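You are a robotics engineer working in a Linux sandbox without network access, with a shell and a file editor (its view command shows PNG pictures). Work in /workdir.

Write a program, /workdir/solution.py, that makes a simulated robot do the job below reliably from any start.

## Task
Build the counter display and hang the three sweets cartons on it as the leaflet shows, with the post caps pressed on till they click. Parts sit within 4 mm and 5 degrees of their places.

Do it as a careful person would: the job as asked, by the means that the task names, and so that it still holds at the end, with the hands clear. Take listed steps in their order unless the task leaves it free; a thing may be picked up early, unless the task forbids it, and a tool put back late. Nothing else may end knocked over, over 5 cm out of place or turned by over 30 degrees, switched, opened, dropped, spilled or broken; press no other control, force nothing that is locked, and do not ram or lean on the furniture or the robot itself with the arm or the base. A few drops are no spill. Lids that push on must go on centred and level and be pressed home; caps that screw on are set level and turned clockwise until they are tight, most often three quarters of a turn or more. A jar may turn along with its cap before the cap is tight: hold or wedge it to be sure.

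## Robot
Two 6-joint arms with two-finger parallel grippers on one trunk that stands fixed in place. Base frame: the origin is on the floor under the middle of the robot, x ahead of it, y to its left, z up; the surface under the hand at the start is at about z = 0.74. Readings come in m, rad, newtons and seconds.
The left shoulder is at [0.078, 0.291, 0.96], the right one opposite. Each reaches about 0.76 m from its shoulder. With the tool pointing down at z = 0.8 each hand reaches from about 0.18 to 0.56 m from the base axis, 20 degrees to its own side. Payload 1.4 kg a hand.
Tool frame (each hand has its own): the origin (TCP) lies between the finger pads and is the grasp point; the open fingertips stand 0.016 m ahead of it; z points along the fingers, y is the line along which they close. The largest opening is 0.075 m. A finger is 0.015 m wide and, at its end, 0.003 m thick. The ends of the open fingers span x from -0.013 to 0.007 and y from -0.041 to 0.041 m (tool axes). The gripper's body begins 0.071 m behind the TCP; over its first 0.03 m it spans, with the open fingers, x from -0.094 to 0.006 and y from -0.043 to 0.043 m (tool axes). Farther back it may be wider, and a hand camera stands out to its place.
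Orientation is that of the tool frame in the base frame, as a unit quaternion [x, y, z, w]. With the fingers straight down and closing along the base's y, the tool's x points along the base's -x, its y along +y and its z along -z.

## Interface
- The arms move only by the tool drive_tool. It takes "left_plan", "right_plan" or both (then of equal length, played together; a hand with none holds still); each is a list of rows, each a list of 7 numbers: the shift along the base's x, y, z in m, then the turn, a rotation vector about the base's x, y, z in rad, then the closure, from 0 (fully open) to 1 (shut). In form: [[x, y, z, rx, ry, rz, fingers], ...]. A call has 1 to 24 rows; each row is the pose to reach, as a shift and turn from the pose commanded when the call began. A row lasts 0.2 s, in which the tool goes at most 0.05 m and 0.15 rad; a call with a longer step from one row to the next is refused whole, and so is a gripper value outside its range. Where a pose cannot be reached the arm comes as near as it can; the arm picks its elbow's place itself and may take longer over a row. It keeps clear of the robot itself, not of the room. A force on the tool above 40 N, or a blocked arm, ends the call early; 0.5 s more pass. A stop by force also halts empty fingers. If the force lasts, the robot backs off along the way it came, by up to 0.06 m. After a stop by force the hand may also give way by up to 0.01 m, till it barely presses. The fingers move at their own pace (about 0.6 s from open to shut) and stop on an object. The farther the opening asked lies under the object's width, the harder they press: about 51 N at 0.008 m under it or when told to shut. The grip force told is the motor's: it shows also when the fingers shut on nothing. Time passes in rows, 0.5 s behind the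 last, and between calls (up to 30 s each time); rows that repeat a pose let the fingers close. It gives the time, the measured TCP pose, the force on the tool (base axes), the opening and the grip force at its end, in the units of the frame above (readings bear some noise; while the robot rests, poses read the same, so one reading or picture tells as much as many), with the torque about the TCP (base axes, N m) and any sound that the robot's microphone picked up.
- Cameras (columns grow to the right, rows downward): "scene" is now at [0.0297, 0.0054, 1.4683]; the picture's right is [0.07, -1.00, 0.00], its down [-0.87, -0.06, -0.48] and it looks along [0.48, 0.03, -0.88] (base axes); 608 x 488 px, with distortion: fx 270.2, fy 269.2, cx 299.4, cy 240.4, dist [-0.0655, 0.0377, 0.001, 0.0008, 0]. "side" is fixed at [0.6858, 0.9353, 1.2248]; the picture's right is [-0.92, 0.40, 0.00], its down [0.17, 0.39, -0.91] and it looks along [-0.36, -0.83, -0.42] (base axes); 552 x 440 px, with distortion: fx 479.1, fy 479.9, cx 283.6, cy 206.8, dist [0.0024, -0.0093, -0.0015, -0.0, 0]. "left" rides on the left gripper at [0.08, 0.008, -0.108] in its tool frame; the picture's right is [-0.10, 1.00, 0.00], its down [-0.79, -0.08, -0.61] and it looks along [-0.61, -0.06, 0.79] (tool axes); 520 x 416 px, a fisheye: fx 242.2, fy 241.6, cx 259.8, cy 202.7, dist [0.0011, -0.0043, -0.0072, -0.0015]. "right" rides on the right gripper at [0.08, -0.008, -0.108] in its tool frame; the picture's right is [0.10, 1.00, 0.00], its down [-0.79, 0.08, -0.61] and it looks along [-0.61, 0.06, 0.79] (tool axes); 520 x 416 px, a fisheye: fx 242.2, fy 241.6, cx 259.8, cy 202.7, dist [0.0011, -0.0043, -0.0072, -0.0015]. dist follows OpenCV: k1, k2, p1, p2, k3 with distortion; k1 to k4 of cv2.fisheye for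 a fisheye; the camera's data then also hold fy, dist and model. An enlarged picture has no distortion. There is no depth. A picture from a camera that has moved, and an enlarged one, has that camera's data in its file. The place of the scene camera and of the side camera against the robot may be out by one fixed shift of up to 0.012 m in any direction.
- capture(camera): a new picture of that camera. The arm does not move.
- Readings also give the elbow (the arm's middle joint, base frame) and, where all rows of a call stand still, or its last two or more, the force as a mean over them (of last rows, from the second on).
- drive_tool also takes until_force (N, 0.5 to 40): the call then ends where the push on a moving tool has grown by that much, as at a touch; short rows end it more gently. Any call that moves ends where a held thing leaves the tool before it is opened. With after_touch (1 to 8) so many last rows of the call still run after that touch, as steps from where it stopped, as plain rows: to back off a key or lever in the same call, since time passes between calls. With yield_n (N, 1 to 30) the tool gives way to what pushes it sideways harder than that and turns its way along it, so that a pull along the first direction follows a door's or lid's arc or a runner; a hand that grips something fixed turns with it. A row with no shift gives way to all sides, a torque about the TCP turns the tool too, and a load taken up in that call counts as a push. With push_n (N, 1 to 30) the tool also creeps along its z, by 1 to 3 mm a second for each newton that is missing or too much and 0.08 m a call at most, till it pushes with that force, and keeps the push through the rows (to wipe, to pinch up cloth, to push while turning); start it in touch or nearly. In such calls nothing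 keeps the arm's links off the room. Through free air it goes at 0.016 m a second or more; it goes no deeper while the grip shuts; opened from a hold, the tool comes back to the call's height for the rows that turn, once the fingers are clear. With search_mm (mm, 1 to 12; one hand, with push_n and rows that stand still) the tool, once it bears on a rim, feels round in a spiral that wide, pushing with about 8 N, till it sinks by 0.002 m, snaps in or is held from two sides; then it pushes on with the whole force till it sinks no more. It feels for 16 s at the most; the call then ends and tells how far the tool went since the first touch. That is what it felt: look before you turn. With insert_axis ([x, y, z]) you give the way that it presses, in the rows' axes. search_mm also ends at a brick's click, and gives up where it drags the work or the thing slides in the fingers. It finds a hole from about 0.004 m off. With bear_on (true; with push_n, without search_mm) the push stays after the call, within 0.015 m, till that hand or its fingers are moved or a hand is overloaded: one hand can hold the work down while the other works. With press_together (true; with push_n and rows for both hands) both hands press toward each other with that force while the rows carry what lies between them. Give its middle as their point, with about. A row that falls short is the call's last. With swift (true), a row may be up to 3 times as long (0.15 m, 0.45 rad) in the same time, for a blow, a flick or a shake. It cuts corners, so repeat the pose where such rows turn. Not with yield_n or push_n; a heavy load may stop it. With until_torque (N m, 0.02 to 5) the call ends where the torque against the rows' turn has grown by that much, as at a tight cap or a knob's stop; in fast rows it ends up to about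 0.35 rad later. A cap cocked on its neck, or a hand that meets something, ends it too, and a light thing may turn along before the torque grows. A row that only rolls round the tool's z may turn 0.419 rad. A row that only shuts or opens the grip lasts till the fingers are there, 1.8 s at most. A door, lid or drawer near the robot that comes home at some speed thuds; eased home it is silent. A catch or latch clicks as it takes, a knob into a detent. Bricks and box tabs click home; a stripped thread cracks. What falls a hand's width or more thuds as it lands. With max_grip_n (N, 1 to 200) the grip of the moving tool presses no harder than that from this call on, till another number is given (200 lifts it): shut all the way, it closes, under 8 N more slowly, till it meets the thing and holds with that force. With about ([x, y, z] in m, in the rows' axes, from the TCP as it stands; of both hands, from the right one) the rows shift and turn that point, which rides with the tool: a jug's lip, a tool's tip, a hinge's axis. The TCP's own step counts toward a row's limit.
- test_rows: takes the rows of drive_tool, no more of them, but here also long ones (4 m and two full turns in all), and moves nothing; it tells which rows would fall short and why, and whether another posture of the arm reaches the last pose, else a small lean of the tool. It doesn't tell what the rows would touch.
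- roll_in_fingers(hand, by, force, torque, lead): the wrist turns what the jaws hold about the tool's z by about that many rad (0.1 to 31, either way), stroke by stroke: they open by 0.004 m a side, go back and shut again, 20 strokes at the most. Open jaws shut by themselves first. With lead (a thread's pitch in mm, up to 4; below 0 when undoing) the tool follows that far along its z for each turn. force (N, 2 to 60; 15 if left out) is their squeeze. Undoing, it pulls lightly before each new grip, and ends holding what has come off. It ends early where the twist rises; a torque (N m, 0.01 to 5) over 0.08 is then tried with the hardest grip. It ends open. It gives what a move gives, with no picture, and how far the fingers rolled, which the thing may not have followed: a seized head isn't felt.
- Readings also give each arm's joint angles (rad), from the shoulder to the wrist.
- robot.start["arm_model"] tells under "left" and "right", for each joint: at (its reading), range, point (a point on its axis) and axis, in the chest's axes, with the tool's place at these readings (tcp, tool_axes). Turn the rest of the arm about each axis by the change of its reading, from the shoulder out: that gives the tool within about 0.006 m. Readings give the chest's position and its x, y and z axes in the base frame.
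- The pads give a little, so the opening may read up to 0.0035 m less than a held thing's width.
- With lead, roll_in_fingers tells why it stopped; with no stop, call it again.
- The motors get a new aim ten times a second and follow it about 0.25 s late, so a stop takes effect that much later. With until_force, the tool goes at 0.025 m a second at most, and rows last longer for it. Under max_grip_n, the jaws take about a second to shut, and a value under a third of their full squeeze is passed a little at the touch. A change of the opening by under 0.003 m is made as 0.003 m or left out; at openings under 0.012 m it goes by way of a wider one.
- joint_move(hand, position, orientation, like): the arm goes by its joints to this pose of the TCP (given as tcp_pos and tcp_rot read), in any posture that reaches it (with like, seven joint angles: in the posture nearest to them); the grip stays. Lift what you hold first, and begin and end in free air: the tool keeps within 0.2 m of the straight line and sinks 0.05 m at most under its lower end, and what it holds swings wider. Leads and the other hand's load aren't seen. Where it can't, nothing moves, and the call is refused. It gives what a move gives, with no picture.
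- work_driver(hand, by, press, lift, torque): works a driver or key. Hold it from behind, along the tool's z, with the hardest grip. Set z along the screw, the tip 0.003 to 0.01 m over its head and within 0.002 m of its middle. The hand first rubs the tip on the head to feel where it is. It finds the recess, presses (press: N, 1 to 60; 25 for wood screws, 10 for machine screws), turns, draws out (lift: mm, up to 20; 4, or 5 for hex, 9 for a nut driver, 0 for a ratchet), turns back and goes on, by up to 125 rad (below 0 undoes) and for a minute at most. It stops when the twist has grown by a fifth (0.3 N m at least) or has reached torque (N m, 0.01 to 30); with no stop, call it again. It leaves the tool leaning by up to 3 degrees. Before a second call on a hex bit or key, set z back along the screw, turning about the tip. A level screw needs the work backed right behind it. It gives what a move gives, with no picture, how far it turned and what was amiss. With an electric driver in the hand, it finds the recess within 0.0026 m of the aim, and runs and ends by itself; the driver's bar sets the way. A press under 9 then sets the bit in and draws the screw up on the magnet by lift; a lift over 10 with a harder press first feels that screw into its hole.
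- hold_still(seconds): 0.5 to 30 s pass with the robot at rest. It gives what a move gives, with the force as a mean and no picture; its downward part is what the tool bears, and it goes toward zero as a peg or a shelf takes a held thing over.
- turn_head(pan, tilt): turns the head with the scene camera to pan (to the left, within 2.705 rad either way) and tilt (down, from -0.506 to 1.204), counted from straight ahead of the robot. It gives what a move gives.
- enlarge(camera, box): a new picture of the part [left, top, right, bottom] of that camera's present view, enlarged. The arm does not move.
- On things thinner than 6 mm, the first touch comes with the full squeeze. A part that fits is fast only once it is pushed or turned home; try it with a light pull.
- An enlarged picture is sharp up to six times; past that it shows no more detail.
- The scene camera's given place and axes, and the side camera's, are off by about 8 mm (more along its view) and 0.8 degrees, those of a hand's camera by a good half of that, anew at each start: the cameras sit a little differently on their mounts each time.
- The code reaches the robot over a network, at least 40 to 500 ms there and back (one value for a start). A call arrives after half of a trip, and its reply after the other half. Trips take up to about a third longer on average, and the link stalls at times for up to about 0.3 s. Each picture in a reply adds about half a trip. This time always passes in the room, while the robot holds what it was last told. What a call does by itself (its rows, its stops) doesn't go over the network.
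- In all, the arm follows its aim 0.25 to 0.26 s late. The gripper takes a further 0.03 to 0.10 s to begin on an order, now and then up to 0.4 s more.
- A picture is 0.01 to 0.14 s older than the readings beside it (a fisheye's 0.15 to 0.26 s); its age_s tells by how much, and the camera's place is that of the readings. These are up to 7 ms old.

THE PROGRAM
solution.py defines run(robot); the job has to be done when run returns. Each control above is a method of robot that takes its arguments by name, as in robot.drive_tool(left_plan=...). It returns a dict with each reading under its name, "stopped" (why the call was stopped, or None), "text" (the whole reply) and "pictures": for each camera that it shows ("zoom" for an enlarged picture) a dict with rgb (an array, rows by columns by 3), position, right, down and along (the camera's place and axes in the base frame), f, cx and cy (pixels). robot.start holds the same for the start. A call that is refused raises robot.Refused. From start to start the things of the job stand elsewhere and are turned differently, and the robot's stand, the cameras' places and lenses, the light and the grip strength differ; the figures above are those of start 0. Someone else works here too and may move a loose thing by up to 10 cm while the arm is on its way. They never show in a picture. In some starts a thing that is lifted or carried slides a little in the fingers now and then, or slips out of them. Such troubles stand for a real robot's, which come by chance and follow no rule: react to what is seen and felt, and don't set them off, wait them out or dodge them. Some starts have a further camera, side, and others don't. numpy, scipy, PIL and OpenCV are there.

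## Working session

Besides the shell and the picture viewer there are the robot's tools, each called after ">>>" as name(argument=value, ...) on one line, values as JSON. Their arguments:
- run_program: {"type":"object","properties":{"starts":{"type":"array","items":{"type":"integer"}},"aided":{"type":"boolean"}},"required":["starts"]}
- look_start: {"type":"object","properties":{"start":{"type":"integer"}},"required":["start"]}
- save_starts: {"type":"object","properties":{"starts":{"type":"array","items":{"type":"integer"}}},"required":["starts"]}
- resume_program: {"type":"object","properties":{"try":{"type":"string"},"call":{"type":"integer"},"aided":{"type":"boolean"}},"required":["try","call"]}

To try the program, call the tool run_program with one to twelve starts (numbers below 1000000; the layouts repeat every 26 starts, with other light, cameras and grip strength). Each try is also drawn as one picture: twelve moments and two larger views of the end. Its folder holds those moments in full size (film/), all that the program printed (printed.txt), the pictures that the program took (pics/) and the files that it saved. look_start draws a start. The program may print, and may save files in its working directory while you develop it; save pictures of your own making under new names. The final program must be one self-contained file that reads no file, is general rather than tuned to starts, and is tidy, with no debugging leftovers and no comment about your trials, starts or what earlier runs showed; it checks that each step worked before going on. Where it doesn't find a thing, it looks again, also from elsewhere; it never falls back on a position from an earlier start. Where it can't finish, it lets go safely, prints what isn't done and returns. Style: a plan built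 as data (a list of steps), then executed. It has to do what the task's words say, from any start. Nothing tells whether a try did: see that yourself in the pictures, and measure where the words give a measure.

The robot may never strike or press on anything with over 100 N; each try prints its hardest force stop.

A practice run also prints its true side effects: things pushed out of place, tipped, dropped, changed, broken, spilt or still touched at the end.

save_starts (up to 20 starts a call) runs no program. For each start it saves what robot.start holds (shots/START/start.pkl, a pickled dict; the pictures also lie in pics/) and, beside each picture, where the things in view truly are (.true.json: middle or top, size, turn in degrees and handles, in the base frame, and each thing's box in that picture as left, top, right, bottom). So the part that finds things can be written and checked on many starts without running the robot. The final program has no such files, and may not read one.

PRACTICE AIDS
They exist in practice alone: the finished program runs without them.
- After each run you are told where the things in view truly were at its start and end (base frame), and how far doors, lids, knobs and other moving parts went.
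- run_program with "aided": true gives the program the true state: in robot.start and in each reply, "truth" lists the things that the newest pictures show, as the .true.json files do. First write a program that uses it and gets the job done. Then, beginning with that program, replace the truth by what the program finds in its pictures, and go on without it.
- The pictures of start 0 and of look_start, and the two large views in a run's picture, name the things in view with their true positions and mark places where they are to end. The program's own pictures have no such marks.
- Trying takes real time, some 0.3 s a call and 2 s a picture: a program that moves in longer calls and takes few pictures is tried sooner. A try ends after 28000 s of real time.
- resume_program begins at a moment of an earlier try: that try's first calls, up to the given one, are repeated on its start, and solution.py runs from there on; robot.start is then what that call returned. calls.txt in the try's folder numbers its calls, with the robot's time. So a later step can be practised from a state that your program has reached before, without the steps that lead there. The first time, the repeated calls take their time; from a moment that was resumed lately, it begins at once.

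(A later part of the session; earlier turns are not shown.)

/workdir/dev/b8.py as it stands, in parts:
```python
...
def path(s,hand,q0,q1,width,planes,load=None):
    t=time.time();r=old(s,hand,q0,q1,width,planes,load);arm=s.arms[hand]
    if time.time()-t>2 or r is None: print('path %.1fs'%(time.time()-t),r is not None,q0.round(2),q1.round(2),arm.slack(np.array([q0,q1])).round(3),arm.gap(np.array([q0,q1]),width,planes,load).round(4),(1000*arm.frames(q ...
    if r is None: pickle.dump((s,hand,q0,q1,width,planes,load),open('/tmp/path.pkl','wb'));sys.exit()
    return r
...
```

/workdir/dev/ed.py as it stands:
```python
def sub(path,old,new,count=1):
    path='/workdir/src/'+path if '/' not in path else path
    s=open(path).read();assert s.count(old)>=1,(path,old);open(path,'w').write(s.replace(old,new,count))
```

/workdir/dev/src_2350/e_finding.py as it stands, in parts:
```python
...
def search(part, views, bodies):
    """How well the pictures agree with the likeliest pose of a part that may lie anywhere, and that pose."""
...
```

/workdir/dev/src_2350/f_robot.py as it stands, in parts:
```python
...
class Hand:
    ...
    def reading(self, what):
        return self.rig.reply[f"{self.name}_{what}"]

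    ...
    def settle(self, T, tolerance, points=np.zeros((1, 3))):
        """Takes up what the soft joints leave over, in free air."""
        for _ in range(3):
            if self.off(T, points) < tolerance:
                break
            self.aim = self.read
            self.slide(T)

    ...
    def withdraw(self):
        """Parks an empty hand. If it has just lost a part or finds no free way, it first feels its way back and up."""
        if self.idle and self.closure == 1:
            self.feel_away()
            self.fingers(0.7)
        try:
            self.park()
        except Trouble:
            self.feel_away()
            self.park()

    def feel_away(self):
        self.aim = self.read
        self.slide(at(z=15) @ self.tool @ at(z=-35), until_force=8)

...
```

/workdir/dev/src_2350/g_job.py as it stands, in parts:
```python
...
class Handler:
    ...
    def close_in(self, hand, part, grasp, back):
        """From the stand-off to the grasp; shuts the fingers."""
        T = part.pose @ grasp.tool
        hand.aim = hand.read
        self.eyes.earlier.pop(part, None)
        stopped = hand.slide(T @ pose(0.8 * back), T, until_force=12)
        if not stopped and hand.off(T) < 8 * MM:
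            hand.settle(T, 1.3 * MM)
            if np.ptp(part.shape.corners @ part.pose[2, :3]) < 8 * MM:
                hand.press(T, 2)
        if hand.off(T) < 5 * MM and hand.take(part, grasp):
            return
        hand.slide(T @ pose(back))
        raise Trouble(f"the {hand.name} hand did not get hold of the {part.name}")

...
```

```bash
cd /workdir; grep -v "miss\|MEM" runs/035_start350/trace.txt | awk '/STATE 3 /{f=1} /STATE 4 /{f=0} f' | head -70 | cut -c1-215; echo; grep -v "miss\|MEM" runs/035_start355/trace.txt | awk '/STATE 3 /{f=1} /STATE 4 /{f=0} f' | head -24 | cut -c1-215
```

```text
[152 253/445] STATE 3 call 152
[153 253/447] leg notched pegboard 1.3 left at [-2.0, 35.0, 92.0] z [0.77, 0.0, -0.64] w49 -> grooves notched [25.0, 0.0, 115.0]
[159 269/459] look040 l m0.58/324 cam[-0.2 -0.2 2.6 -0.1 0.0 -0.0] | notched q0.56 d[0.1 0.3 0.1 0.0 -0.2 -0.0] ERR[0.1, 0.3, 0.6] yaw-0 tilt 0/0
[160 273/462]    drive left 7 {'until_force': 12} F [-1.4, 0.5, 0.3] w 0.0618 0.1 
[162 277/465]    drive left 1 {'max_grip_n': 50.0} F [0.2, -0.8, -0.4] w 0.0 0.0 
[164 280/467] TROUBLE the left hand did not get hold of the notched pegboard 
[166 284/471] kit 0.53 0.53 [ 0.5 -0.   0.  -0.  -0.  -0. ]
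[167 284/472] leg notched pegboard 1.5 left at [-5.0, -35.0, 90.0] z [0.87, 0.0, -0.5] w49 -> grooves notched [25.0, 0.0, 115.0]
[170 289/477] look041 l m0.56/211 cam[-0.2 -0.3 0.2 0.1 -0.1 -0.0] | notched q0.41 d[-5.1 -0.5 -1.5 -0.1 -3.0 -0.4] ERR[-1.0, -0.2, -1.9] yaw-0 tilt 3/6
[170 289/477] leg notched pegboard 1.7 left at [-2.0, -35.0, 92.0] z [0.77, 0.0, -0.64] w49 -> grooves notched [25.0, 0.0, 115.0]
[173 292/481] look042 l m0.61/250 cam[-0.8 -0.1 0.2 0.0 -0.2 -0.0] | notched q0.54 d[0.1 0.0 1.4 0.1 -2.1 0.4] ERR[-1.0, -0.1, -0.5] yaw-0 tilt 5/6
[174 296/482]    drive left 7 {'until_force': 12} F [-1.3, -1.0, 0.6] w 0.0621 0.0 
[177 299/485]    drive left 1 {'max_grip_n': 50.0} F [0.7, -0.3, 0.2] w 0.0481 47.9 
[181 302/491] look043 l m0.72/447 cam[-0.3 -0.2 0.4 0.0 -0.0 -0.1] | notched q0.66 d[2.6 0.9 1.2 0.3 -1.4 0.3] ERR[-0.4, 0.1, 0.5] yaw0 tilt 6/6
[181 302/491] leg notched pegboard 0.8 left at [-4.0, -36.0, 91.0] z [0.75, -0.01, -0.66] w49 -> grooves notched [25.0, 0.0, 115.0]
[186 308/502] look044 l m0.47/478 cam[-2.7 -3.4 -2.8 -0.1 -0.1 0.2] | notched q0.47 d[-0.2 -0.1 0.2 -0.2 0.1 -0.0] ERR[-0.5, -2.7, 1.4] yaw-0 tilt 1/0 | post q0.47 d[-0.4 -1.8 0.9 0.5 -0.2 -0.2] ERR[-0.6, -1.5, 1.0]
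[186 308/502] TROUBLE the notched pegboard has turned too far in the fingers 
[187 308/504] kit 0.50 0.50 [ 0.5 -0.2  0.   0.  -0.  -0. ]
[190 308/508] look045 l m0.54/445 cam[1.2 -2.5 1.9 0.2 -0.1 0.0] | notched q0.51 d[-0.0 0.2 0.0 0.0 0.2 -0.1] ERR[2.0, -0.1, -0.5] yaw-0 tilt 0/0
[191 308/510] leg notched pegboard 2.2 left at [-4.0, -36.0, 90.0] z [0.75, -0.0, -0.66] w49 -> grooves notched [25.0, 0.0, 115.0]
[191 308/510] TROUBLE no free way for the left arm 
[192 308/512] kit 0.52 0.52 [ 0.6 -0.   0.  -0.   0.  -0. ]
[195 308/517] look046 l m0.54/448 cam[0.9 -2.0 1.3 0.1 -0.1 0.0] | notched q0.50 d[0.1 0.1 -0.0 -0.0 -0.1 -0.1] ERR[2.0, -0.1, -0.8] yaw-0 tilt 0/0
[196 308/519] leg notched pegboard 3.9 left at [-4.0, -36.0, 90.0] z [0.75, -0.0, -0.66] w49 -> grooves notched [25.0, 0.0, 115.0]
[196 308/519] TROUBLE no free way for the left arm 
[197 308/521] kit 0.52 0.52 [ 0.6 -0.1  0.  -0.   0.  -0. ]
[200 308/526] look047 l m0.54/448 cam[0.8 -1.6 1.0 0.1 -0.0 -0.0] | notched q0.51 d[-0.0 -0.0 0.0 0.0 0.1 0.1] ERR[2.0, -0.1, -0.8] yaw-0 tilt 0/0
[201 308/529] leg notched pegboard 4.3 left at [-4.0, -36.0, 90.0] z [0.75, -0.0, -0.66] w49 -> grooves notched [25.0, 0.0, 139.0]
[201 308/529] TROUBLE no free way for the left arm 
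[202 308/531] kit 0.52 0.52 [ 0.6 -0.1  0.  -0.   0.  -0.1]
[205 308/535] look048 l m0.54/451 cam[0.7 -1.3 0.8 0.1 -0.0 -0.0] | notched q0.52 d[0.1 0.0 -0.0 -0.0 0.0 0.0] ERR[2.1, -0.1, -0.9] yaw-0 tilt 0/0
[206 308/539] leg notched pegboard 5.4 left at [-4.0, -36.0, 90.0] z [0.75, -0.0, -0.66] w49 -> grooves notched [25.0, 0.0, 115.0]
[206 308/539] TROUBLE no free way for the left arm 
[207 308/541] kit 0.52 0.52 [ 0.7 -0.1  0.  -0.   0.  -0.1]
[210 308/545] look049 l m0.54/449 cam[0.5 -1.3 0.7 0.1 -0.0 -0.0] | notched q0.51 d[-0.1 -0.0 0.1 0.0 -0.0 0.0] ERR[2.0, -0.1, -1.0] yaw-0 tilt 0/0
[211 308/548] leg notched pegboard 5.6 left at [-4.0, -36.0, 90.0] z [0.75, -0.0, -0.66] w49 -> rack notched [60.0, 315.0, 0.0]
[215 331/556] look050 l m0.67/416 cam[-2.1 -0.0 -0.8 -0.2 -0.2 0.1] | notched q0.63 d[0.1 -0.2 -0.0 -0.1 0.1 0.2] ERR[-0.7, -0.7, 0.4] yaw0 tilt 1/1
[221 336/564] look051 l m0.64/422 cam[-1.1 0.5 -0.4 -0.2 -0.0 0.1] | notched q0.64 d[0.1 0.1 -0.3 0.1 -0.1 0.0] ERR[-0.3, -0.4, 0.1] yaw0 tilt 0/0
[225 344/569] probe 0.2
[226 348/576] probe 5.8
[227 353/581] probe 8.0
[228 354/583]    drive left 2 {'until_force': 10} F [0.0, 0.6, -0.3] w 0.0481 48.4 
[230 357/586] entered -0.4 short 0
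[234 361/594] look052 l m0.58/255 cam[-1.7 -0.3 -0.7 -0.2 -0.2 0.2] | notched q0.53 d[-5.5 -1.1 0.3 0.1 -5.0 -0.3] ERR[-1.5, -0.1, -0.2] yaw-0 tilt 5/6
[234 361/594] leg notched pegboard 2.5 left at [-2.0, 35.0, 92.0] z [0.77, 0.0, -0.64] w49 -> grooves notched [25.0, 0.0, 115.0]
[238 363/599] look053 l m0.60/349 cam[-1.2 0.1 0.1 -0.2 -0.1 0.0] | notched q0.53 d[1.1 0.2 -0.0 0.0 -1.1 0.3] ERR[-0.4, 0.2, -0.1] yaw0 tilt 6/6
[239 368/601]    drive left 6 {'until_force': 12} F [-0.2, 0.5, 0.4] w 0.0621 0.0 
[242 372/604]    drive left 1 {'max_grip_n': 50.0} F [0.0, -0.3, 0.9] w 0.0481 48.0 
[246 374/612] look054 l m0.59/544 cam[-0.4 -0.5 -0.2 -0.1 0.0 0.0] | notched q0.60 d[1.9 1.0 -0.2 0.1 -0.7 -0.2] ERR[-0.4, 0.2, -0.1] yaw0 tilt 6/5
[246 374/612] leg notched pegboard 0.5 left at [-4.0, 34.0, 92.0] z [0.76, 0.0, -0.65] w49 -> grooves notched [25.0, 0.0, 115.0]
[252 380/624] look055 l m0.60/623 cam[0.5 0.9 1.4 -0.1 0.0 0.1] | notched q0.63 d[-0.3 -0.1 0.2 -0.1 -0.1 -0.0] ERR[0.6, 0.3, -0.3] yaw-0 tilt 1/1 | post q0.52 d[0.4 1.6 -0.5 -0.4 0.3 -0.3] ERR[-0.2, 0.0, 0.5] yaw-0
[260 386/636] look056 l m0.60/618 cam[-0.3 0.6 0.9 -0.1 -0.1 0.1] | notched q0.63 d[-0.0 0.1 0.0 -0.1 0.0 -0.1] ERR[0.1, 0.2, 0.6] yaw-0 tilt 0/1 | post q0.51 d[-0.0 0.2 -0.3 0.0 -0.0 -0.1] ERR[-0.2, 0.2, 0.2] yaw-0
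[264 394/643] probe 13.1
[265 401/652]    drive left 13 {'until_force': 10} F [-1.5, 0.7, -0.6] w 0.0481 48.1 
[266 402/654] entered 1.0 short 0
[270 406/661] look057 l m0.64/252 cam[0.6 0.7 1.0 0.0 0.1 0.1] | notched q0.57 d[-0.4 0.8 -0.1 -0.0 -0.1 0.0] ERR[-0.6, -0.1, 0.7] yaw0 tilt 0/0
[270 406/661] sits notched pegboard [-0.4  0.8 -0.1 -0.  -0.1  0. ]

[149 249/446] STATE 3 call 149
[150 249/448] leg notched pegboard 1.3 left at [-2.0, 35.0, 92.0] z [0.77, 0.0, -0.64] w49 -> grooves notched [25.0, 0.0, 115.0]
[156 265/461] look037 l m0.58/340 cam[0.5 -0.7 -0.3 -0.4 -0.0 0.3] | notched q0.59 d[-0.4 -0.1 0.4 0.1 -0.5 0.0] ERR[-0.4, -0.1, 0.9] yaw0 tilt 0/0
[157 269/463]    drive left 6 {'until_force': 12} F [-1.1, 0.6, 0.8] w 0.0616 0.1 
[159 272/465]    drive left 1 {'max_grip_n': 50.0} F [-0.2, -0.5, 1.0] w 0.0 38.2 
[161 275/468] TROUBLE the left hand did not get hold of the notched pegboard 
[163 278/471] kit 0.46 0.47 [ 0.6 -0.4  0.   0.   0.   0. ]
[164 278/473] leg notched pegboard 1.5 left at [-5.0, -35.0, 90.0] z [0.87, 0.0, -0.5] w49 -> grooves notched [25.0, 0.0, 115.0]
[167 284/478] look038 l m0.56/203 cam[-0.7 -1.8 0.4 -0.5 0.1 0.3] | notched q0.42 d[-3.9 0.3 -0.2 0.2 -1.6 0.8] ERR[-0.3, 0.2, -0.3] yaw1 tilt 2/6
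[168 288/480]    drive left 6 {'until_force': 12} F [0.2, 0.5, 1.3] w 0.0623 0.0 
[170 291/482]    drive left 1 {'max_grip_n': 50.0} F [-0.4, -0.3, 0.7] w 0.0 35.9 
[172 294/485] TROUBLE the left hand did not get hold of the notched pegboard 
[174 298/490] kit 0.49 0.49 [ 0.6 -0.3  0.   0.   0.   0.1]
[175 298/492] leg notched pegboard 2.5 left at [-2.0, 35.0, 92.0] z [0.77, 0.0, -0.64] w49 -> grooves notched [25.0, 0.0, 115.0]
[179 302/498] look039 l m0.58/350 cam[-1.4 -0.0 0.2 -0.1 -0.1 0.0] | notched q0.52 d[-1.1 -0.4 0.2 -0.2 -2.8 -0.7] ERR[-1.4, -0.3, -0.1] yaw0 tilt 5/6
[180 307/500]    drive left 6 {'until_force': 12} F [-0.8, -0.6, 0.3] w 0.0623 0.0 
[183 311/504]    drive left 1 {'max_grip_n': 50.0} F [0.1, 0.0, -0.1] w 0.048 52.1 
[187 313/511] look040 l m0.57/551 cam[-1.3 -1.3 -0.0 -0.3 0.0 -0.0] | notched q0.59 d[1.3 0.6 0.6 -0.0 -1.5 -0.2] ERR[-0.2, -0.2, 0.4] yaw0 tilt 6/6
[187 313/511] leg notched pegboard 2.5 left at [-2.0, 35.0, 92.0] z [0.77, 0.0, -0.64] w49 -> grooves notched [25.0, 0.0, 115.0]
[193 319/522] look041 l m0.58/710 cam[0.8 0.7 3.3 0.4 -0.2 0.3] | notched q0.60 d[-0.3 -0.1 -0.2 0.2 -0.6 0.0] ERR[0.0, 0.2, -0.0] yaw-0 tilt 1/1 | post q0.49 d[1.6 1.1 0.3 -0.5 0.4 -0.3] ERR[0.6, 0.1, -0.4] yaw-0 t
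[201 326/532] look042 l m0.58/700 cam[0.9 -0.0 1.1 0.2 -0.0 0.1] | notched q0.61 d[0.1 -0.0 0.1 -0.0 0.1 0.0] ERR[-0.3, -0.1, 0.0] yaw-0 tilt 0/0 | post q0.49 d[0.2 0.0 -0.1 -0.0 0.1 -0.1] ERR[0.8, 0.2, -0.4] yaw-0 
[202 331/534] probe 9.5
[203 337/542]    drive left 13 {'until_force': 10} F [-0.1, 0.7, -1.4] w 0.048 52.0 
[204 339/545] entered 0.6 short 0
```

```bash
cd /workdir; grep -n "TEETH\|^NOTCH" src/*.py | cut -c1-200; grep -n "\"notched\": Shape" -A4 src/b_shapes.py | cut -c1-220; grep -n "def notched\|def teeth" -A10 src/b_shapes.py | cut -c1-200; grep -v "MEM" runs/035_start355/trace.txt | awk '/STATE 3 /{f=1} /STATE 4 /{f=0} f' | sed -n 1,14p | cut -c1-200; grep -n "def drove" -A10 dev/tracing.py | cut -c1-260; grep -n "^FINGER\|^PADS\|^def finger\|^def hand_bodies" -A4 src/b_shapes.py | cut -c1-220
```

```text
src/b_shapes.py:181:NOTCHES = (70, 0, -70)
src/c_planning.py:50:TEETH = [(s * y, width, cost) for s in (1, -1) for y, width, cost in ((35, 49, 0), (97.25, 33.5, 4))]    # of the notched pegboard
src/c_planning.py:68:        for (y, width, cost), lean, half in itertools.product(TEETH, range(-90, 91, 10), (0, 180)):
205:def notched_board():
206-    top = [(-114, 85)]
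207-    for y in sorted(NOTCHES):
208-        top += [(y - 12.5, 85), (y - 10.5, 81), (y - 10.5, 77), (y + 10.5, 77), (y + 10.5, 81), (y + 12.5, 85)]
209-    top.append((114, 85))
210-    teeth = [solid(plate(span(3), t)) for t in ([(-114, 77)] + top[:4], top[4:10], top[10:16], top[16:] + [(114, 77)])]
211-    return Shape(lines(plate(span(3), [(-114, 0)] + top + [(114, 0)])), solid(box(span(3), span(114), (0, 77))), *teeth)
212-
213-
214-def carton():
215-    tab = [(-26, 65), (-26, 89), (-19, 96), (19, 96), (26, 89), (26, 65)]
[149 249/446] STATE 3 call 149
[150 249/448] leg notched pegboard 1.3 left at [-2.0, 35.0, 92.0] z [0.77, 0.0, -0.64] w49 -> grooves notched [25.0, 0.0, 115.0]
[152 261/455]       miss r 39 [-0.5, -0.6, 1.2] [-0.1, 0.3, 0.1] dq [0.05, 0.18, -0.45, 0.3, 0.28, -0.18]
[153 265/457]       miss l 12 [-0.3, -1.6, -1.5] [-0.1, -0.1, 0.4] dq [0.34, 0.05, 0.49, -0.72, 0.53, 0.59]
[156 265/461] look037 l m0.58/340 cam[0.5 -0.7 -0.3 -0.4 -0.0 0.3] | notched q0.59 d[-0.4 -0.1 0.4 0.1 -0.5 0.0] ERR[-0.4, -0.1, 0.9] yaw0 tilt 0/0
[157 269/463]    drive left 6 {'until_force': 12} F [-1.1, 0.6, 0.8] w 0.0616 0.1 
[157 269/463]       miss l 6 [-2.9, -0.1, -0.5] [0.1, 0.3, -0.4] dq [-0.13, -0.35, 0.45, 0.23, -0.3, -0.45]
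[158 270/464]       miss l 2 [0.8, 0.1, 0.4] [0.1, -0.1, -0.0] dq [0.05, 0.06, -0.12, -0.05, 0.1, -0.05]
[159 272/465]    drive left 1 {'max_grip_n': 50.0} F [-0.2, -0.5, 1.0] w 0.0 38.2 
[161 275/468]       miss l 5 [3.5, 0.3, 1.3] [-0.1, -0.5, 0.2] dq [0.08, 0.36, -0.46, -0.41, 0.12, 0.38]
[161 275/468] TROUBLE the left hand did not get hold of the notched pegboard 
[162 278/470]       miss l 12 [0.7, 0.1, -1.6] [-0.2, -0.1, -0.4] dq [-0.0, 0.07, 0.31, -0.27, -0.3, -0.31]
[163 278/471] kit 0.46 0.47 [ 0.6 -0.4  0.   0.   0.   0. ]
[164 278/473] leg notched pegboard 1.5 left at [-5.0, -35.0, 90.0] z [0.87, 0.0, -0.5] w49 -> grooves notched [25.0, 0.0, 115.0]
24:    def drove(s,hand,postures,options):
25-        s.last=step_between(hand.arm.frames(postures[-1])[-1],hand.arm.frames(hand.joints)[-1])
26-        s.say('      miss',hand.name[0],len(postures),(s.last[:3]*1000).round(1).tolist(),(s.last[3:]/DEG).round(1).tolist(),'dq',((hand.joints-postures[-1])/DEG).round(2).tolist())
27-    def err(s,part):
28-        if s.K is None or part.pose is None: return ''
29-        c=apply(part.pose,part.shape.centre+([0,0,0] if part.kind!='foot' else [0,0,-.0016]))
30-        ts=[t for t in s.truth if NAMES[part.kind] in t['name'] and 'tilt' in t]
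31-        if not ts: return ''
32-        t=min(ts,key=lambda t:norm(apply(inv(s.K),t['centre'])-c))
33-        yaw=(np.arctan2(part.pose[1,1],part.pose[0,1])/DEG-t['yaw']+90)%180-90
34-        return 'ERR%s yaw%.0f tilt %.0f/%d'%((1000*(c-apply(inv(s.K),t['centre']))).round(1).tolist(),yaw,np.arccos(part.pose[2,2].clip(-1,1))/DEG,t['tilt'])
149:def finger(s, z, x, thick, **kw):
150-    return Shape(solid(prism(*[rect((x[i], 7), (0, s * thick[i]), z[i]) for i in (0, 1)])), **kw)
151-
152-
153:FINGERS = {s: [finger(s, (16, -15), (-5, -34), (3, 10), spacing=3.5),
154-               finger(s, (-15, -62), (-34, -100), (10, 29), spacing=9, pad=0.5)] for s in (1, -1)}
155:PADS = Shape(solid(box((-7, 7), span(0.5), (-15, 16))), spacing=2)      # the space midway between the pads
156-PALM = Shape(solid(box((-94, 7), span(43), (-85, -62))), solid(box((-90, -12), span(31), (-190, -85))),
157-             solid(box((-15, 75), span(14), (-131, -117))), solid(box((71, 105), span(23), (-140, -104))), spacing=12, pad=3)
158-LIMBS = [Shape(solid(box(*size)), spacing=28, pad=8) for size in (
159-    (span(45, 10), span(48), (-110, 40)), (span(42), span(46), (-40, 305)),
--
163:def hand_bodies(T, width):
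164-    """The hand's shapes with their poses, for tool poses T and openings."""
165-    shift = np.asarray(width)[..., None] * Y / 2
166-    return [(PALM, T)] + [(shape, T @ pose(s * shift)) for s in (1, -1) for shape in FINGERS[s]]
167-
```

```bash
cd /workdir/dev; cat > t58.py <<'E'
import glob,re,os
rows=[]
for d in sorted(glob.glob('/workdir/runs/02[468]*')+glob.glob('/workdir/runs/03[2-9]*')+glob.glob('/workdir/runs/04*')):
    if not os.path.exists(d+'/trace.txt'): continue
    L=[l for l in open(d+'/trace.txt') if 'MEM' not in l]
    for i,l in enumerate(L):
        if 'max_grip_n' in l:
            k=next((x for x in L[i::-1] if ' leg ' in x),'')
            m=re.search(r'leg notched.* at (\[.*?\]) z \[(.*?), .*?, (.*?)\] w49',k)
            if not m: continue
            miss=re.search(r'miss . \d+ (\[.*?\])',next(x for x in L[i::-1] if ' miss ' in x))[1]
            lk=next(x for x in L[i::-1] if ' look' in x);e=re.search(r'ERR(\[.*?\])',lk)
            w=float(re.search(r' w ([\d.]+)',l)[1])
            after=L[i:];end=next((j for j,x in enumerate(after) if 'STATE' in x or ('TROUBLE' in x)),len(after)-1)
            out='NOHOLD' if w<.04 else 'SLIP' if 'slipped' in after[end] else 'ok'
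            dd=next((re.search(r'notched q.*? d(\[.*?\])',x)[1] for x in after[:end] if 'notched q' in x),'')
            rows.append((abs(float(m[3])),out,os.path.basename(d)[:3]+'_'+d[-3:],miss,e and e[1],w,dd))
import collections
print(collections.Counter((r[0],r[1]) for r in rows))
for r in sorted(rows):
    if r[1]!='ok' or r[0]>.6: print(*r)
E
python3 t58.py | cut -c1-330 | head -70
```

```text
Counter({(0.64, 'ok'): 52, (0.5, 'ok'): 22, (0.64, 'SLIP'): 4, (0.64, 'NOHOLD'): 3, (0.5, 'SLIP'): 2, (0.34, 'ok'): 1, (0.5, 'NOHOLD'): 1})
0.5 NOHOLD 035_355 [0.4, -0.6, 1.0] [-0.3, 0.2, -0.3] 0.0 
0.5 SLIP 034_341 [-0.3, -0.6, 0.7] [1.2, -0.0, -0.6] 0.0479 [0.9 0.6 -0.4 0.2 0.2 0.5]
0.5 SLIP 034_341 [0.5, -0.0, -0.0] [0.6, 0.3, -0.4] 0.0479 
0.64 NOHOLD 024_208 [-0.0, -0.5, -0.2] [-5.9, -4.4, 11.5] 0.0 
0.64 NOHOLD 035_350 [1.0, -0.5, -0.4] [0.1, 0.3, 0.6] 0.0 
0.64 NOHOLD 035_355 [0.8, 0.1, 0.4] [-0.4, -0.1, 0.9] 0.0 
0.64 SLIP 028_302 [0.2, -0.1, -1.0] [0.1, 0.3, 0.2] 0.048 [-0.9 1.3 1.4 0.1 0.3 0.5]
0.64 SLIP 033_328 [0.4, -0.6, 0.1] [-0.1, 0.0, 0.5] 0.0481 [-0.7 0.6 -0.1 -0.2 1.0 0.4]
0.64 SLIP 034_339 [-0.3, -1.2, -0.0] [-0.0, 0.3, 0.4] 0.0479 
0.64 SLIP 034_339 [1.0, -0.1, 0.3] [0.1, 0.6, 0.2] 0.0479 
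0.64 ok 024_214 [0.6, -0.3, 0.8] [0.2, 0.3, 0.2] 0.048 [1.2 1.2 -0.7 0.5 0.3 0.0]
0.64 ok 024_215 [0.0, 0.8, -0.0] [0.4, 0.5, 0.2] 0.0479 [-0.8 0.6 -0.8 0.2 0.4 0.2]
0.64 ok 024_222 [0.5, -0.1, 0.6] [0.3, 0.5, 0.2] 0.048 [-0.6 1.3 0.0 0.4 0.2 0.3]
0.64 ok 024_225 [0.1, -0.1, -0.3] [0.3, 0.4, 0.3] 0.048 [0.3 1.3 0.8 0.0 -0.4 0.3]
0.64 ok 026_286 [-0.3, -0.3, 1.2] [-0.1, 0.1, 0.7] 0.048 [0.8 0.0 0.3 -0.1 0.4 0.3]
0.64 ok 026_287 [0.3, -0.4, 0.3] [0.2, 0.4, 0.1] 0.0478 [0.2 0.8 0.1 -0.3 0.2 0.6]
0.64 ok 026_290 [-0.1, -0.5, -0.1] [-0.1, 0.6, 0.5] 0.0479 [0.3 0.3 0.0 -0.0 0.2 -0.2]
0.64 ok 026_291 [-0.0, -0.4, -0.4] [-0.1, 0.1, 0.6] 0.0479 [0.7 0.2 1.2 0.3 -0.3 0.1]
0.64 ok 026_292 [0.2, -0.2, -0.5] [0.0, 0.5, 0.5] 0.048 [1.0 -0.3 1.6 -0.3 0.2 0.4]
0.64 ok 026_293 [0.3, 0.8, 0.3] [0.1, 0.4, 0.3] 0.0479 [0.8 1.2 -0.2 0.1 0.6 0.4]
0.64 ok 026_296 [0.7, -0.2, 0.4] [0.0, 0.1, 0.4] 0.048 [-0.1 0.9 0.5 0.1 -0.0 -0.2]
0.64 ok 026_297 [0.0, 0.8, -0.7] [-0.3, 0.1, 0.7] 0.048 [-0.8 1.2 -0.6 0.4 0.5 0.2]
0.64 ok 028_300 [0.4, 1.4, 0.7] [-0.1, 0.2, 1.1] 0.048 [0.5 0.6 -0.3 -0.1 -0.0 0.1]
0.64 ok 028_301 [1.0, 0.4, -0.3] [-0.3, 0.2, 0.7] 0.0479 [-0.9 -0.3 2.2 -0.3 -0.3 0.3]
0.64 ok 028_303 [0.1, -0.1, 0.5] [0.0, 0.3, 0.6] 0.0478 [1.0 0.6 -0.0 0.1 0.1 -0.3]
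0.64 ok 028_304 [-0.7, -1.0, 0.2] [0.1, 0.3, 0.3] 0.0481 [-0.1 -0.3 0.1 -0.1 0.2 0.3]
0.64 ok 028_305 [-0.7, -0.4, -0.3] [0.2, 0.5, 0.3] 0.0478 [0.3 0.4 1.1 0.0 -0.0 0.2]
0.64 ok 028_309 [0.2, -0.9, 0.2] [0.2, 0.3, 0.4] 0.048 [-0.3 0.9 -0.3 0.0 0.1 0.1]
0.64 ok 028_310 [-0.1, 0.1, -1.2] [0.6, 0.8, -0.4] 0.048 [-0.7 1.3 0.5 0.3 -0.4 0.4]
0.64 ok 032_312 [-1.1, -0.3, -0.2] [-0.1, 0.1, 0.6] 0.048 [1.4 -0.6 0.6 -0.1 0.3 0.1]
0.64 ok 032_313 [0.0, -0.0, 0.6] [-0.2, 0.3, 0.6] 0.048 [0.0 0.3 -0.4 0.1 0.3 0.0]
0.64 ok 032_316 [-0.1, 0.5, 0.4] [-0.2, 0.4, 0.5] 0.048 [-0.2 0.7 0.3 0.1 1.3 0.2]
0.64 ok 032_317 [0.2, -0.2, -0.6] [0.6, 0.5, -0.1] 0.0479 [-1.0 1.7 0.0 0.4 0.4 0.4]
0.64 ok 032_318 [-0.7, 0.4, -0.3] [0.3, 0.4, 0.2] 0.0479 [0.6 0.1 0.4 -0.0 -0.5 0.1]
0.64 ok 032_319 [0.6, -0.8, 0.3] [0.1, 0.4, -0.1] 0.0479 [0.9 1.1 0.9 0.1 0.4 0.4]
0.64 ok 032_322 [-0.8, 0.1, -0.6] [-0.2, 0.3, 0.7] 0.0478 [1.2 0.2 -0.2 -0.0 -0.3 0.2]
0.64 ok 033_324 [0.3, -0.1, -0.9] [-0.2, 0.0, 0.7] 0.048 [1.1 0.8 1.3 -0.0 0.3 0.1]
0.64 ok 033_326 [0.2, 0.7, -0.8] [-0.0, 0.1, 0.7] 0.0479 [0.2 0.8 1.0 0.2 0.7 0.2]
0.64 ok 033_327 [0.7, 0.0, 0.2] [0.3, 0.5, -0.0] 0.0479 [1.3 0.2 -0.3 0.1 1.4 -0.1]
0.64 ok 033_329 [0.6, -0.4, 0.3] [0.7, 0.7, -0.4] 0.0479 [-0.7 1.2 0.3 0.2 0.2 0.1]
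0.64 ok 033_330 [0.1, 0.1, -0.9] [0.3, 0.3, 0.4] 0.048 [0.2 0.2 0.9 0.0 0.3 0.1]
0.64 ok 033_331 [0.8, 0.4, 0.1] [0.2, 0.5, 0.2] 0.0479 [-0.8 -0.4 0.4 -0.0 0.2 -0.1]
0.64 ok 033_332 [-0.5, 1.1, -0.1] [0.1, 0.5, 0.3] 0.048 [0.7 1.0 0.5 0.3 0.1 0.5]
0.64 ok 033_334 [0.7, 0.3, -0.5] [0.1, 0.0, 0.4] 0.0479 [-0.5 0.0 1.1 -0.0 -0.3 -0.1]
0.64 ok 033_335 [0.2, 0.4, -1.2] [0.0, 0.1, 0.5] 0.048 [0.2 -0.1 1.1 -0.0 0.1 0.4]
0.64 ok 034_336 [0.3, 0.1, -0.9] [0.2, 0.5, 0.3] 0.048 [0.1 -0.3 1.3 -0.2 0.3 0.2]
0.64 ok 034_338 [0.1, 0.2, -0.1] [0.0, 0.2, 0.4] 0.0479 [-0.4 1.6 -0.2 0.2 1.0 0.5]
0.64 ok 034_342 [-0.4, 0.0, -0.3] [-0.1, 0.2, 0.8] 0.0479 [0.1 0.3 0.8 0.0 0.2 0.1]
0.64 ok 034_343 [0.8, 0.0, 0.3] [-0.2, 0.2, 0.9] 0.0481 [0.1 0.7 -0.6 -0.0 0.3 0.5]
0.64 ok 034_344 [-0.8, -0.2, -0.3] [0.1, 0.2, 0.4] 0.0481 [0.4 0.3 0.8 0.0 0.6 0.2]
0.64 ok 034_345 [-0.8, 0.2, -0.8] [0.1, 0.2, 0.5] 0.0479 [-0.3 0.3 -0.0 0.1 -1.0 -0.1]
0.64 ok 035_348 [0.2, 0.6, 0.2] [-0.1, 0.2, 0.5] 0.048 [0.1 1.2 -0.1 0.4 0.1 -0.1]
0.64 ok 035_349 [0.6, 0.5, -0.2] [-0.4, 0.1, 0.7] 0.048 [-0.2 0.2 0.7 0.0 0.5 0.3]
0.64 ok 035_350 [-0.9, 0.1, -0.8] [-1.0, -0.1, -0.5] 0.0481 [2.6 0.9 1.2 0.3 -1.4 0.3]
0.64 ok 035_350 [0.1, 0.2, 1.2] [-0.4, 0.2, -0.1] 0.0481 [1.9 1.0 -0.2 0.1 -0.7 -0.2]
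0.64 ok 035_352 [0.5, 0.0, -0.5] [0.2, 0.5, 0.1] 0.0479 [0.2 0.8 1.1 -0.0 0.1 -0.2]
0.64 ok 035_353 [-0.2, 0.7, 0.6] [0.2, 0.7, 0.1] 0.0479 [0.7 0.2 0.1 -0.2 0.3 0.5]
0.64 ok 035_354 [0.8, 0.4, 0.2] [0.2, 0.6, -0.1] 0.0479 [-0.2 0.6 -0.4 0.3 0.1 -0.3]
0.64 ok 035_355 [0.4, 0.4, -0.3] [-1.4, -0.3, -0.1] 0.048 [1.3 0.6 0.6 -0.0 -1.5 -0.2]
0.64 ok 035_356 [0.3, 0.5, -0.2] [0.3, 0.4, -0.2] 0.048 [0.6 0.3 0.6 0.1 0.1 -0.0]
0.64 ok 035_357 [0.3, -0.2, -0.0] [0.4, 0.4, 0.3] 0.0479 [-1.0 0.9 -0.2 0.3 0.3 -0.0]
0.64 ok 035_358 [0.1, 0.4, 0.6] [0.3, 0.4, -0.0] 0.0479 [-0.1 0.6 -0.0 0.1 1.8 0.2]
```

```bash
cd /workdir; PYTHONPATH=dev python3 - <<'E'
from ed import sub
sub('src/g_job.py','''            hand.settle(T, 1.3 * MM)
            if np.ptp''','''            by_a_tooth = part.kind == "notched" and grasp.width > 0.02      # it is so low that the fingers must touch the notches' floors
            hand.settle(part.pose @ at(z=-1.8 * by_a_tooth) @ grasp.tool, 1.3 * MM)
            if np.ptp''')
sub('src/f_robot.py','''        if self.idle and self.closure == 1:
            self.feel_away()''','''        if self.idle and self.closure == 1:
            self.closure = 1 - max(self.reading("width"), 0) / OPEN     # still closing, the fingers could catch the part by a corner
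            self.feel_away()''')
E
grep -v "miss\|MEM" runs/035_start348/trace.txt | awk '/STATE 7 /{f=1} /STATE 8 /{f=0} f' | head -60 | cut -c1-235
```

```text
[286 537/805] STATE 7 call 286
[287 537/808] leg sign 3.3 left at [0.0, -35.0, 42.0] z [0.0, 0.71, -0.71] w6 -> grooves sign [25.0, 0.0, 200.0]
[292 550/819] look063 l m0.63/340 cam[-0.5 -0.4 0.2 0.2 -0.0 -0.2] | sign q0.62 d[-0.1 0.2 0.5 -0.3 -0.1 0.1] ERR[-0.1, 0.2, 0.5] yaw0 tilt 0/0
[293 556/821]    drive left 6 {'until_force': 12} F [0.3, 0.1, -0.2] w 0.0192 0.0 
[294 557/823]    drive left 1 {'max_grip_n': 50.0} F [0.7, -0.3, 0.7] w 0.0053 56.0 
[298 559/830] look064 l m0.66/476 cam[-0.5 -0.8 0.0 -0.0 -0.0 -0.1] | sign q0.61 d[-0.3 -0.6 -0.3 -0.2 -0.3 -0.1] ERR[0.8, -0.0, 0.1] yaw-0 tilt 0/0
[298 559/830] leg sign 3.3 left at [0.0, -35.0, 42.0] z [0.0, 0.71, -0.71] w6 -> grooves sign [25.0, 0.0, 200.0]
[306 573/849] look065 l m0.59/681 cam[-2.8 -1.9 -1.3 0.1 0.2 0.2] | sign q0.66 d[-0.3 -0.5 -0.1 0.0 0.3 0.1] ERR[-0.1, -1.0, -0.2] yaw0 tilt 4/4 | post q0.56 d[-0.1 -0.4 -0.2 -0.0 0.1 0.4] ERR[0.4, -0.0, -0.4] yaw-0 tilt 0/0 | post q0.
[308 581/853]    drive left 3 {} F [-3.2, 0.0, -3.1] w 0.0053 55.7  left hand out of reach, approached as far as the arm can: row 2 (row 2: joint 4 at its end (1 is at the shoulder); short by 0.006 m and 0.052 rad)
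[309 582/853]    drive left 2 {} F [-2.3, 0.0, -2.7] w 0.0053 55.3  left hand out of reach, approached as far as the arm can: row 1 (row 1: joint 4 at its end (1 is at the shoulder); short by 0.004 m and 0.035 rad)
[314 582/861] look066 l m0.61/752 cam[0.1 -0.4 -1.0 0.0 0.2 0.6] | sign q0.66 d[0.1 0.2 0.1 0.1 0.0 -0.0] ERR[-0.4, -0.4, -0.0] yaw0 tilt 3/2 | post q0.61 d[-0.2 -0.0 0.2 -0.0 -0.1 -0.1] ERR[0.2, -0.1, -0.2] yaw-0 tilt 0/0 | post q0.66
[315 587/863]    drive left 2 {} F [1.7, -1.1, -0.9] w 0.0053 56.1  left hand out of reach, approached as far as the arm can: row 1 (row 1: joint 4 at its end (1 is at the shoulder); short by 0.003 m and 0.035 rad)
[316 588/864]    drive left 2 {} F [1.6, -1.5, 0.0] w 0.0053 56.2  left hand out of reach, approached as far as the arm can: row 1 (row 1: joint 4 at its end (1 is at the shoulder); short by 0.004 m and 0.017 rad)
[317 589/865]    drive left 2 {} F [2.2, -1.1, -0.1] w 0.0053 56.1  left hand out of reach, approached as far as the arm can: row 1 (row 1: joint 4 at its end (1 is at the shoulder); short by 0.004 m and 0.017 rad)
[318 591/867] probe -0.0
[319 596/874] probe 7.0
[320 599/879]    drive left 5 {'until_force': 10} F [-2.3, 0.6, -0.4] w 0.005 55.6 stopped in row 5 (left hand): the force on the tool changed by as much as was asked; the commanded pose now lies on the row's line, as far along as the 
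[320 599/879] entered 21.1 short 0
[326 601/891] look067 l m0.39/706 cam[-0.6 0.0 -0.4 0.0 -0.1 0.6] | sign q0.20 d[-0.2 -0.9 4.9 3.5 -1.3 0.5] ERR[-0.4, -9.6, 10.7] yaw-3 tilt 6/27 | post q0.45 d[0.1 1.0 0.0 -0.2 -0.0 -0.1] ERR[0.3, 0.9, -0.2] yaw-1 tilt 0/0 | post q0.
[331 601/902] look068 l m0.45/808 cam[-0.9 -0.8 -0.7 0.0 -0.1 0.3] | sign q0.21 d[-2.6 -6.7 -5.7 -2.7 -0.7 -1.5] ERR[0.1, -9.7, 12.1] yaw-3 tilt 6/27 | post q0.46 d[0.1 0.2 -0.0 0.1 -0.1 0.1] ERR[0.4, 1.1, -0.2] yaw-0 tilt 0/0 | post q
[331 601/924] holds 0.08 0.37 [ -0.  22. -10.  28.  -0.   3.]
[336 601/940] look069 l m0.44/762 cam[-0.7 -1.1 -0.4 0.0 -0.1 0.2] | sign q0.15 d[-0.2 3.0 1.2 2.5 -0.8 -1.3] ERR[0.3, -10.5, 11.9] yaw-3 tilt 6/27 | post q0.46 d[0.1 0.1 -0.1 0.1 0.1 -0.3] ERR[0.5, 1.2, -0.2] yaw-1 tilt 0/0 | post q0.
[341 601/950] look070 l m0.43/712 cam[-0.5 -0.7 -0.3 0.0 -0.1 0.2] | sign q0.19 d[-0.2 -0.8 0.7 1.4 1.1 0.6] ERR[0.4, -10.4, 11.6] yaw-3 tilt 6/27 | post q0.46 d[0.0 -0.0 0.0 0.0 -0.0 0.0] ERR[0.5, 1.2, -0.2] yaw-1 tilt 0/0 | post q0.5
[341 601/951] TROUBLE the sign is not to be made out in the left hand 
[342 601/953] kit 0.51 0.51 [ 0.1  0.7  0.  -0.   0.  -0. ]
[343 601/961] leg sign 5.8 left at [-0.0, -34.0, 43.0] z [0.0, 0.71, -0.71] w6 -> air [-71.0, 32.0, 196.0]
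[345 634/969] TROUBLE the left arm did not get through: it fell short 
[346 634/970] kit 0.53 0.52 [-0.1  0.7  0.  -0.   0.  -0. ]
[347 634/973] leg sign 6.0 left at [-0.0, -34.0, 43.0] z [0.0, 0.71, -0.71] w6 -> air [-84.0, -113.0, 285.0]
[351 639/983] look071 l m0.49/448 cam[0.5 -1.1 -2.1 -0.2 0.1 -0.6] | sign q0.17 d[-1.0 3.3 -8.4 -0.5 2.9 -1.5] ERR[-7.9, -8.5, 9.7] yaw-12 tilt 24/31
[354 639/989] look072 l m0.52/439 cam[0.4 -0.5 -1.8 -0.1 0.1 -0.5] | sign q0.23 d[0.2 6.0 -20.4 -11.2 -0.6 -5.0] ERR[-7.8, -8.5, 10.0] yaw-12 tilt 24/31
[354 639/1001] holds 0.01 0.29 [11. 21. -9. 25. -7. 11.]
[357 639/1010] look073 l m0.48/440 cam[0.2 -0.6 -1.6 -0.1 0.1 -0.4] | sign q0.14 d[-1.2 0.8 -10.8 -0.6 2.1 -1.1] ERR[-7.7, -8.5, 10.2] yaw-12 tilt 23/31
[360 639/1016] look074 l m0.50/434 cam[0.2 -0.4 -1.3 -0.1 0.1 -0.3] | sign q0.22 d[-1.7 1.5 -3.2 -3.4 1.6 -1.6] ERR[-7.6, -8.4, 10.3] yaw-12 tilt 23/31
[360 639/1016] TROUBLE the sign is not to be made out in the left hand 
[361 639/1019] kit 0.50 0.50 [-0.2  0.5  0.  -0.  -0.  -0. ]
[363 662/1028]    drive left 13 {'until_force': 5} F [1.1, -0.2, 0.5] w 0.005 56.1 stopped in row 6 (left hand): the force on the tool changed by as much as was asked; the commanded pose now lies on the row's line, as far along as the 
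[365 667/1032]    drive left 5 {'until_force': 8} F [-1.1, 0.2, 0.3] w 0.0192 0.0 
[376 675/1050] way round 1.73 0.56 1.18 
[376 675/1050] found sign [-128.0, 112.0, 25.0] ERR[-0.4, -0.6, -0.1] yaw-0 tilt 0/0 v0.53 m0.72(t0) v0.53 m0.72(t0) v0.52 m0.72(t0)
[376 675/1051] leg sign 6.9 left at [0.0, -63.0, 43.0] z [0.0, 0.26, -0.97] w6 -> air [-59.0, 133.0, 180.0]
[380 692/1063] look076 l m0.71/103 cam[0.7 -0.4 -0.0 0.2 -0.1 0.2]
[380 692/1065] way round 0.00 0.00 1.18 
[380 692/1065] found sign [-128.0, 113.0, 24.0] ERR[-0.4, 0.0, -0.6] yaw-0 tilt 1/0 v1.00 m0.62(t1) v0.33 m0.69(t0) v0.31 m0.70(t0)
[381 699/1069]    drive left 7 {'until_force': 12} F [-0.3, 0.4, 0.7] w 0.0192 0.0 
[384 703/1073]    drive left 1 {'max_grip_n': 50.0} F [0.6, -0.2, -0.3] w 0.0053 54.7 
[387 705/1079] look078 l m0.60/272 cam[-0.2 -2.0 0.1 -0.0 0.0 0.1] | sign q0.71 d[-2.4 -0.6 -2.6 -1.7 3.9 0.1] ERR[-1.2, 1.6, -4.4] yaw-0 tilt 4/0
[387 705/1083] leg sign 5.8 left at [1.0, -63.0, 45.0] z [0.06, 0.29, -0.96] w6 -> air [-59.0, 133.0, 180.0]
[392 716/1098] look079 l m0.58/812 cam[0.8 0.3 0.9 0.5 -0.0 -0.3] | sign q0.46 d[-0.3 3.7 9.0 0.7 1.6 0.1] ERR[-4.9, 0.1, 4.4] yaw0 tilt 59/54
[397 728/1113] look080 r m0.62/553 cam[0.9 0.3 0.9 0.0 -0.1 -0.1] | sign q0.62 d[3.2 -4.2 -5.2 -0.3 -5.4 -0.2] ERR[0.4, 1.3, -0.5] yaw0 tilt 54/54
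[398 734/1117]    drive right 7 {'until_force': 12} F [-0.4, -0.5, -0.4] w 0.0197 0.0 
[399 736/1119]    drive right 1 {'max_grip_n': 50.0} F [-1.0, -1.9, 0.7] w 0.0053 53.8 
[405 743/1131] look081 r m0.61/668 cam[1.5 1.0 0.7 -0.0 -0.1 -0.0] | sign q0.65 d[-1.1 -3.1 -0.7 -0.3 -0.0 -0.1] ERR[0.6, 1.1, -0.6] yaw1 tilt 54/54
[405 743/1132] leg sign 1.0 right at [1.0, 39.0, 42.0] z [0.0, -0.86, -0.5] w6 -> grooves sign [25.0, 0.0, 200.0]
[411 750/1143] look082 r m0.59/942 cam[0.6 0.9 1.2 0.1 0.1 -0.1] | sign q0.75 d[0.1 -1.0 0.2 0.4 0.4 0.0] ERR[-0.6, 1.4, 0.8] yaw-0 tilt 1/1 | post q0.61 d[-0.6 0.1 0.1 -0.0 0.2 0.5] ERR[-0.1, 1.3, -0.1] yaw-0 tilt 0/0 | post q0.52 d[-
[419 759/1159] look083 r m0.58/830 cam[0.5 0.8 1.8 0.1 0.1 -0.1] | sign q0.75 d[-0.0 0.5 -0.0 -0.0 -0.0 0.0] ERR[-0.2, 1.3, 0.5] yaw0 tilt 0/0 | post q0.59 d[-0.1 -0.2 0.2 -0.0 -0.0 0.3] ERR[-0.2, 1.2, 0.1] yaw0 tilt 0/0 | post q0.46 d
[423 769/1165] probe 9.7
[424 772/1170]    drive right 5 {'until_force': 10} F [1.3, 0.6, 1.1] w 0.0053 53.6 
[424 772/1170] entered 1.7 short 0
[429 776/1177] look084 r m0.59/327 cam[0.6 -0.1 3.2 0.1 0.1 -0.0] | sign q0.63 d[-0.1 -0.0 -0.1 0.0 -0.5 0.0] ERR[-0.5, 2.1, 0.1] yaw-0 tilt 1/0
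```

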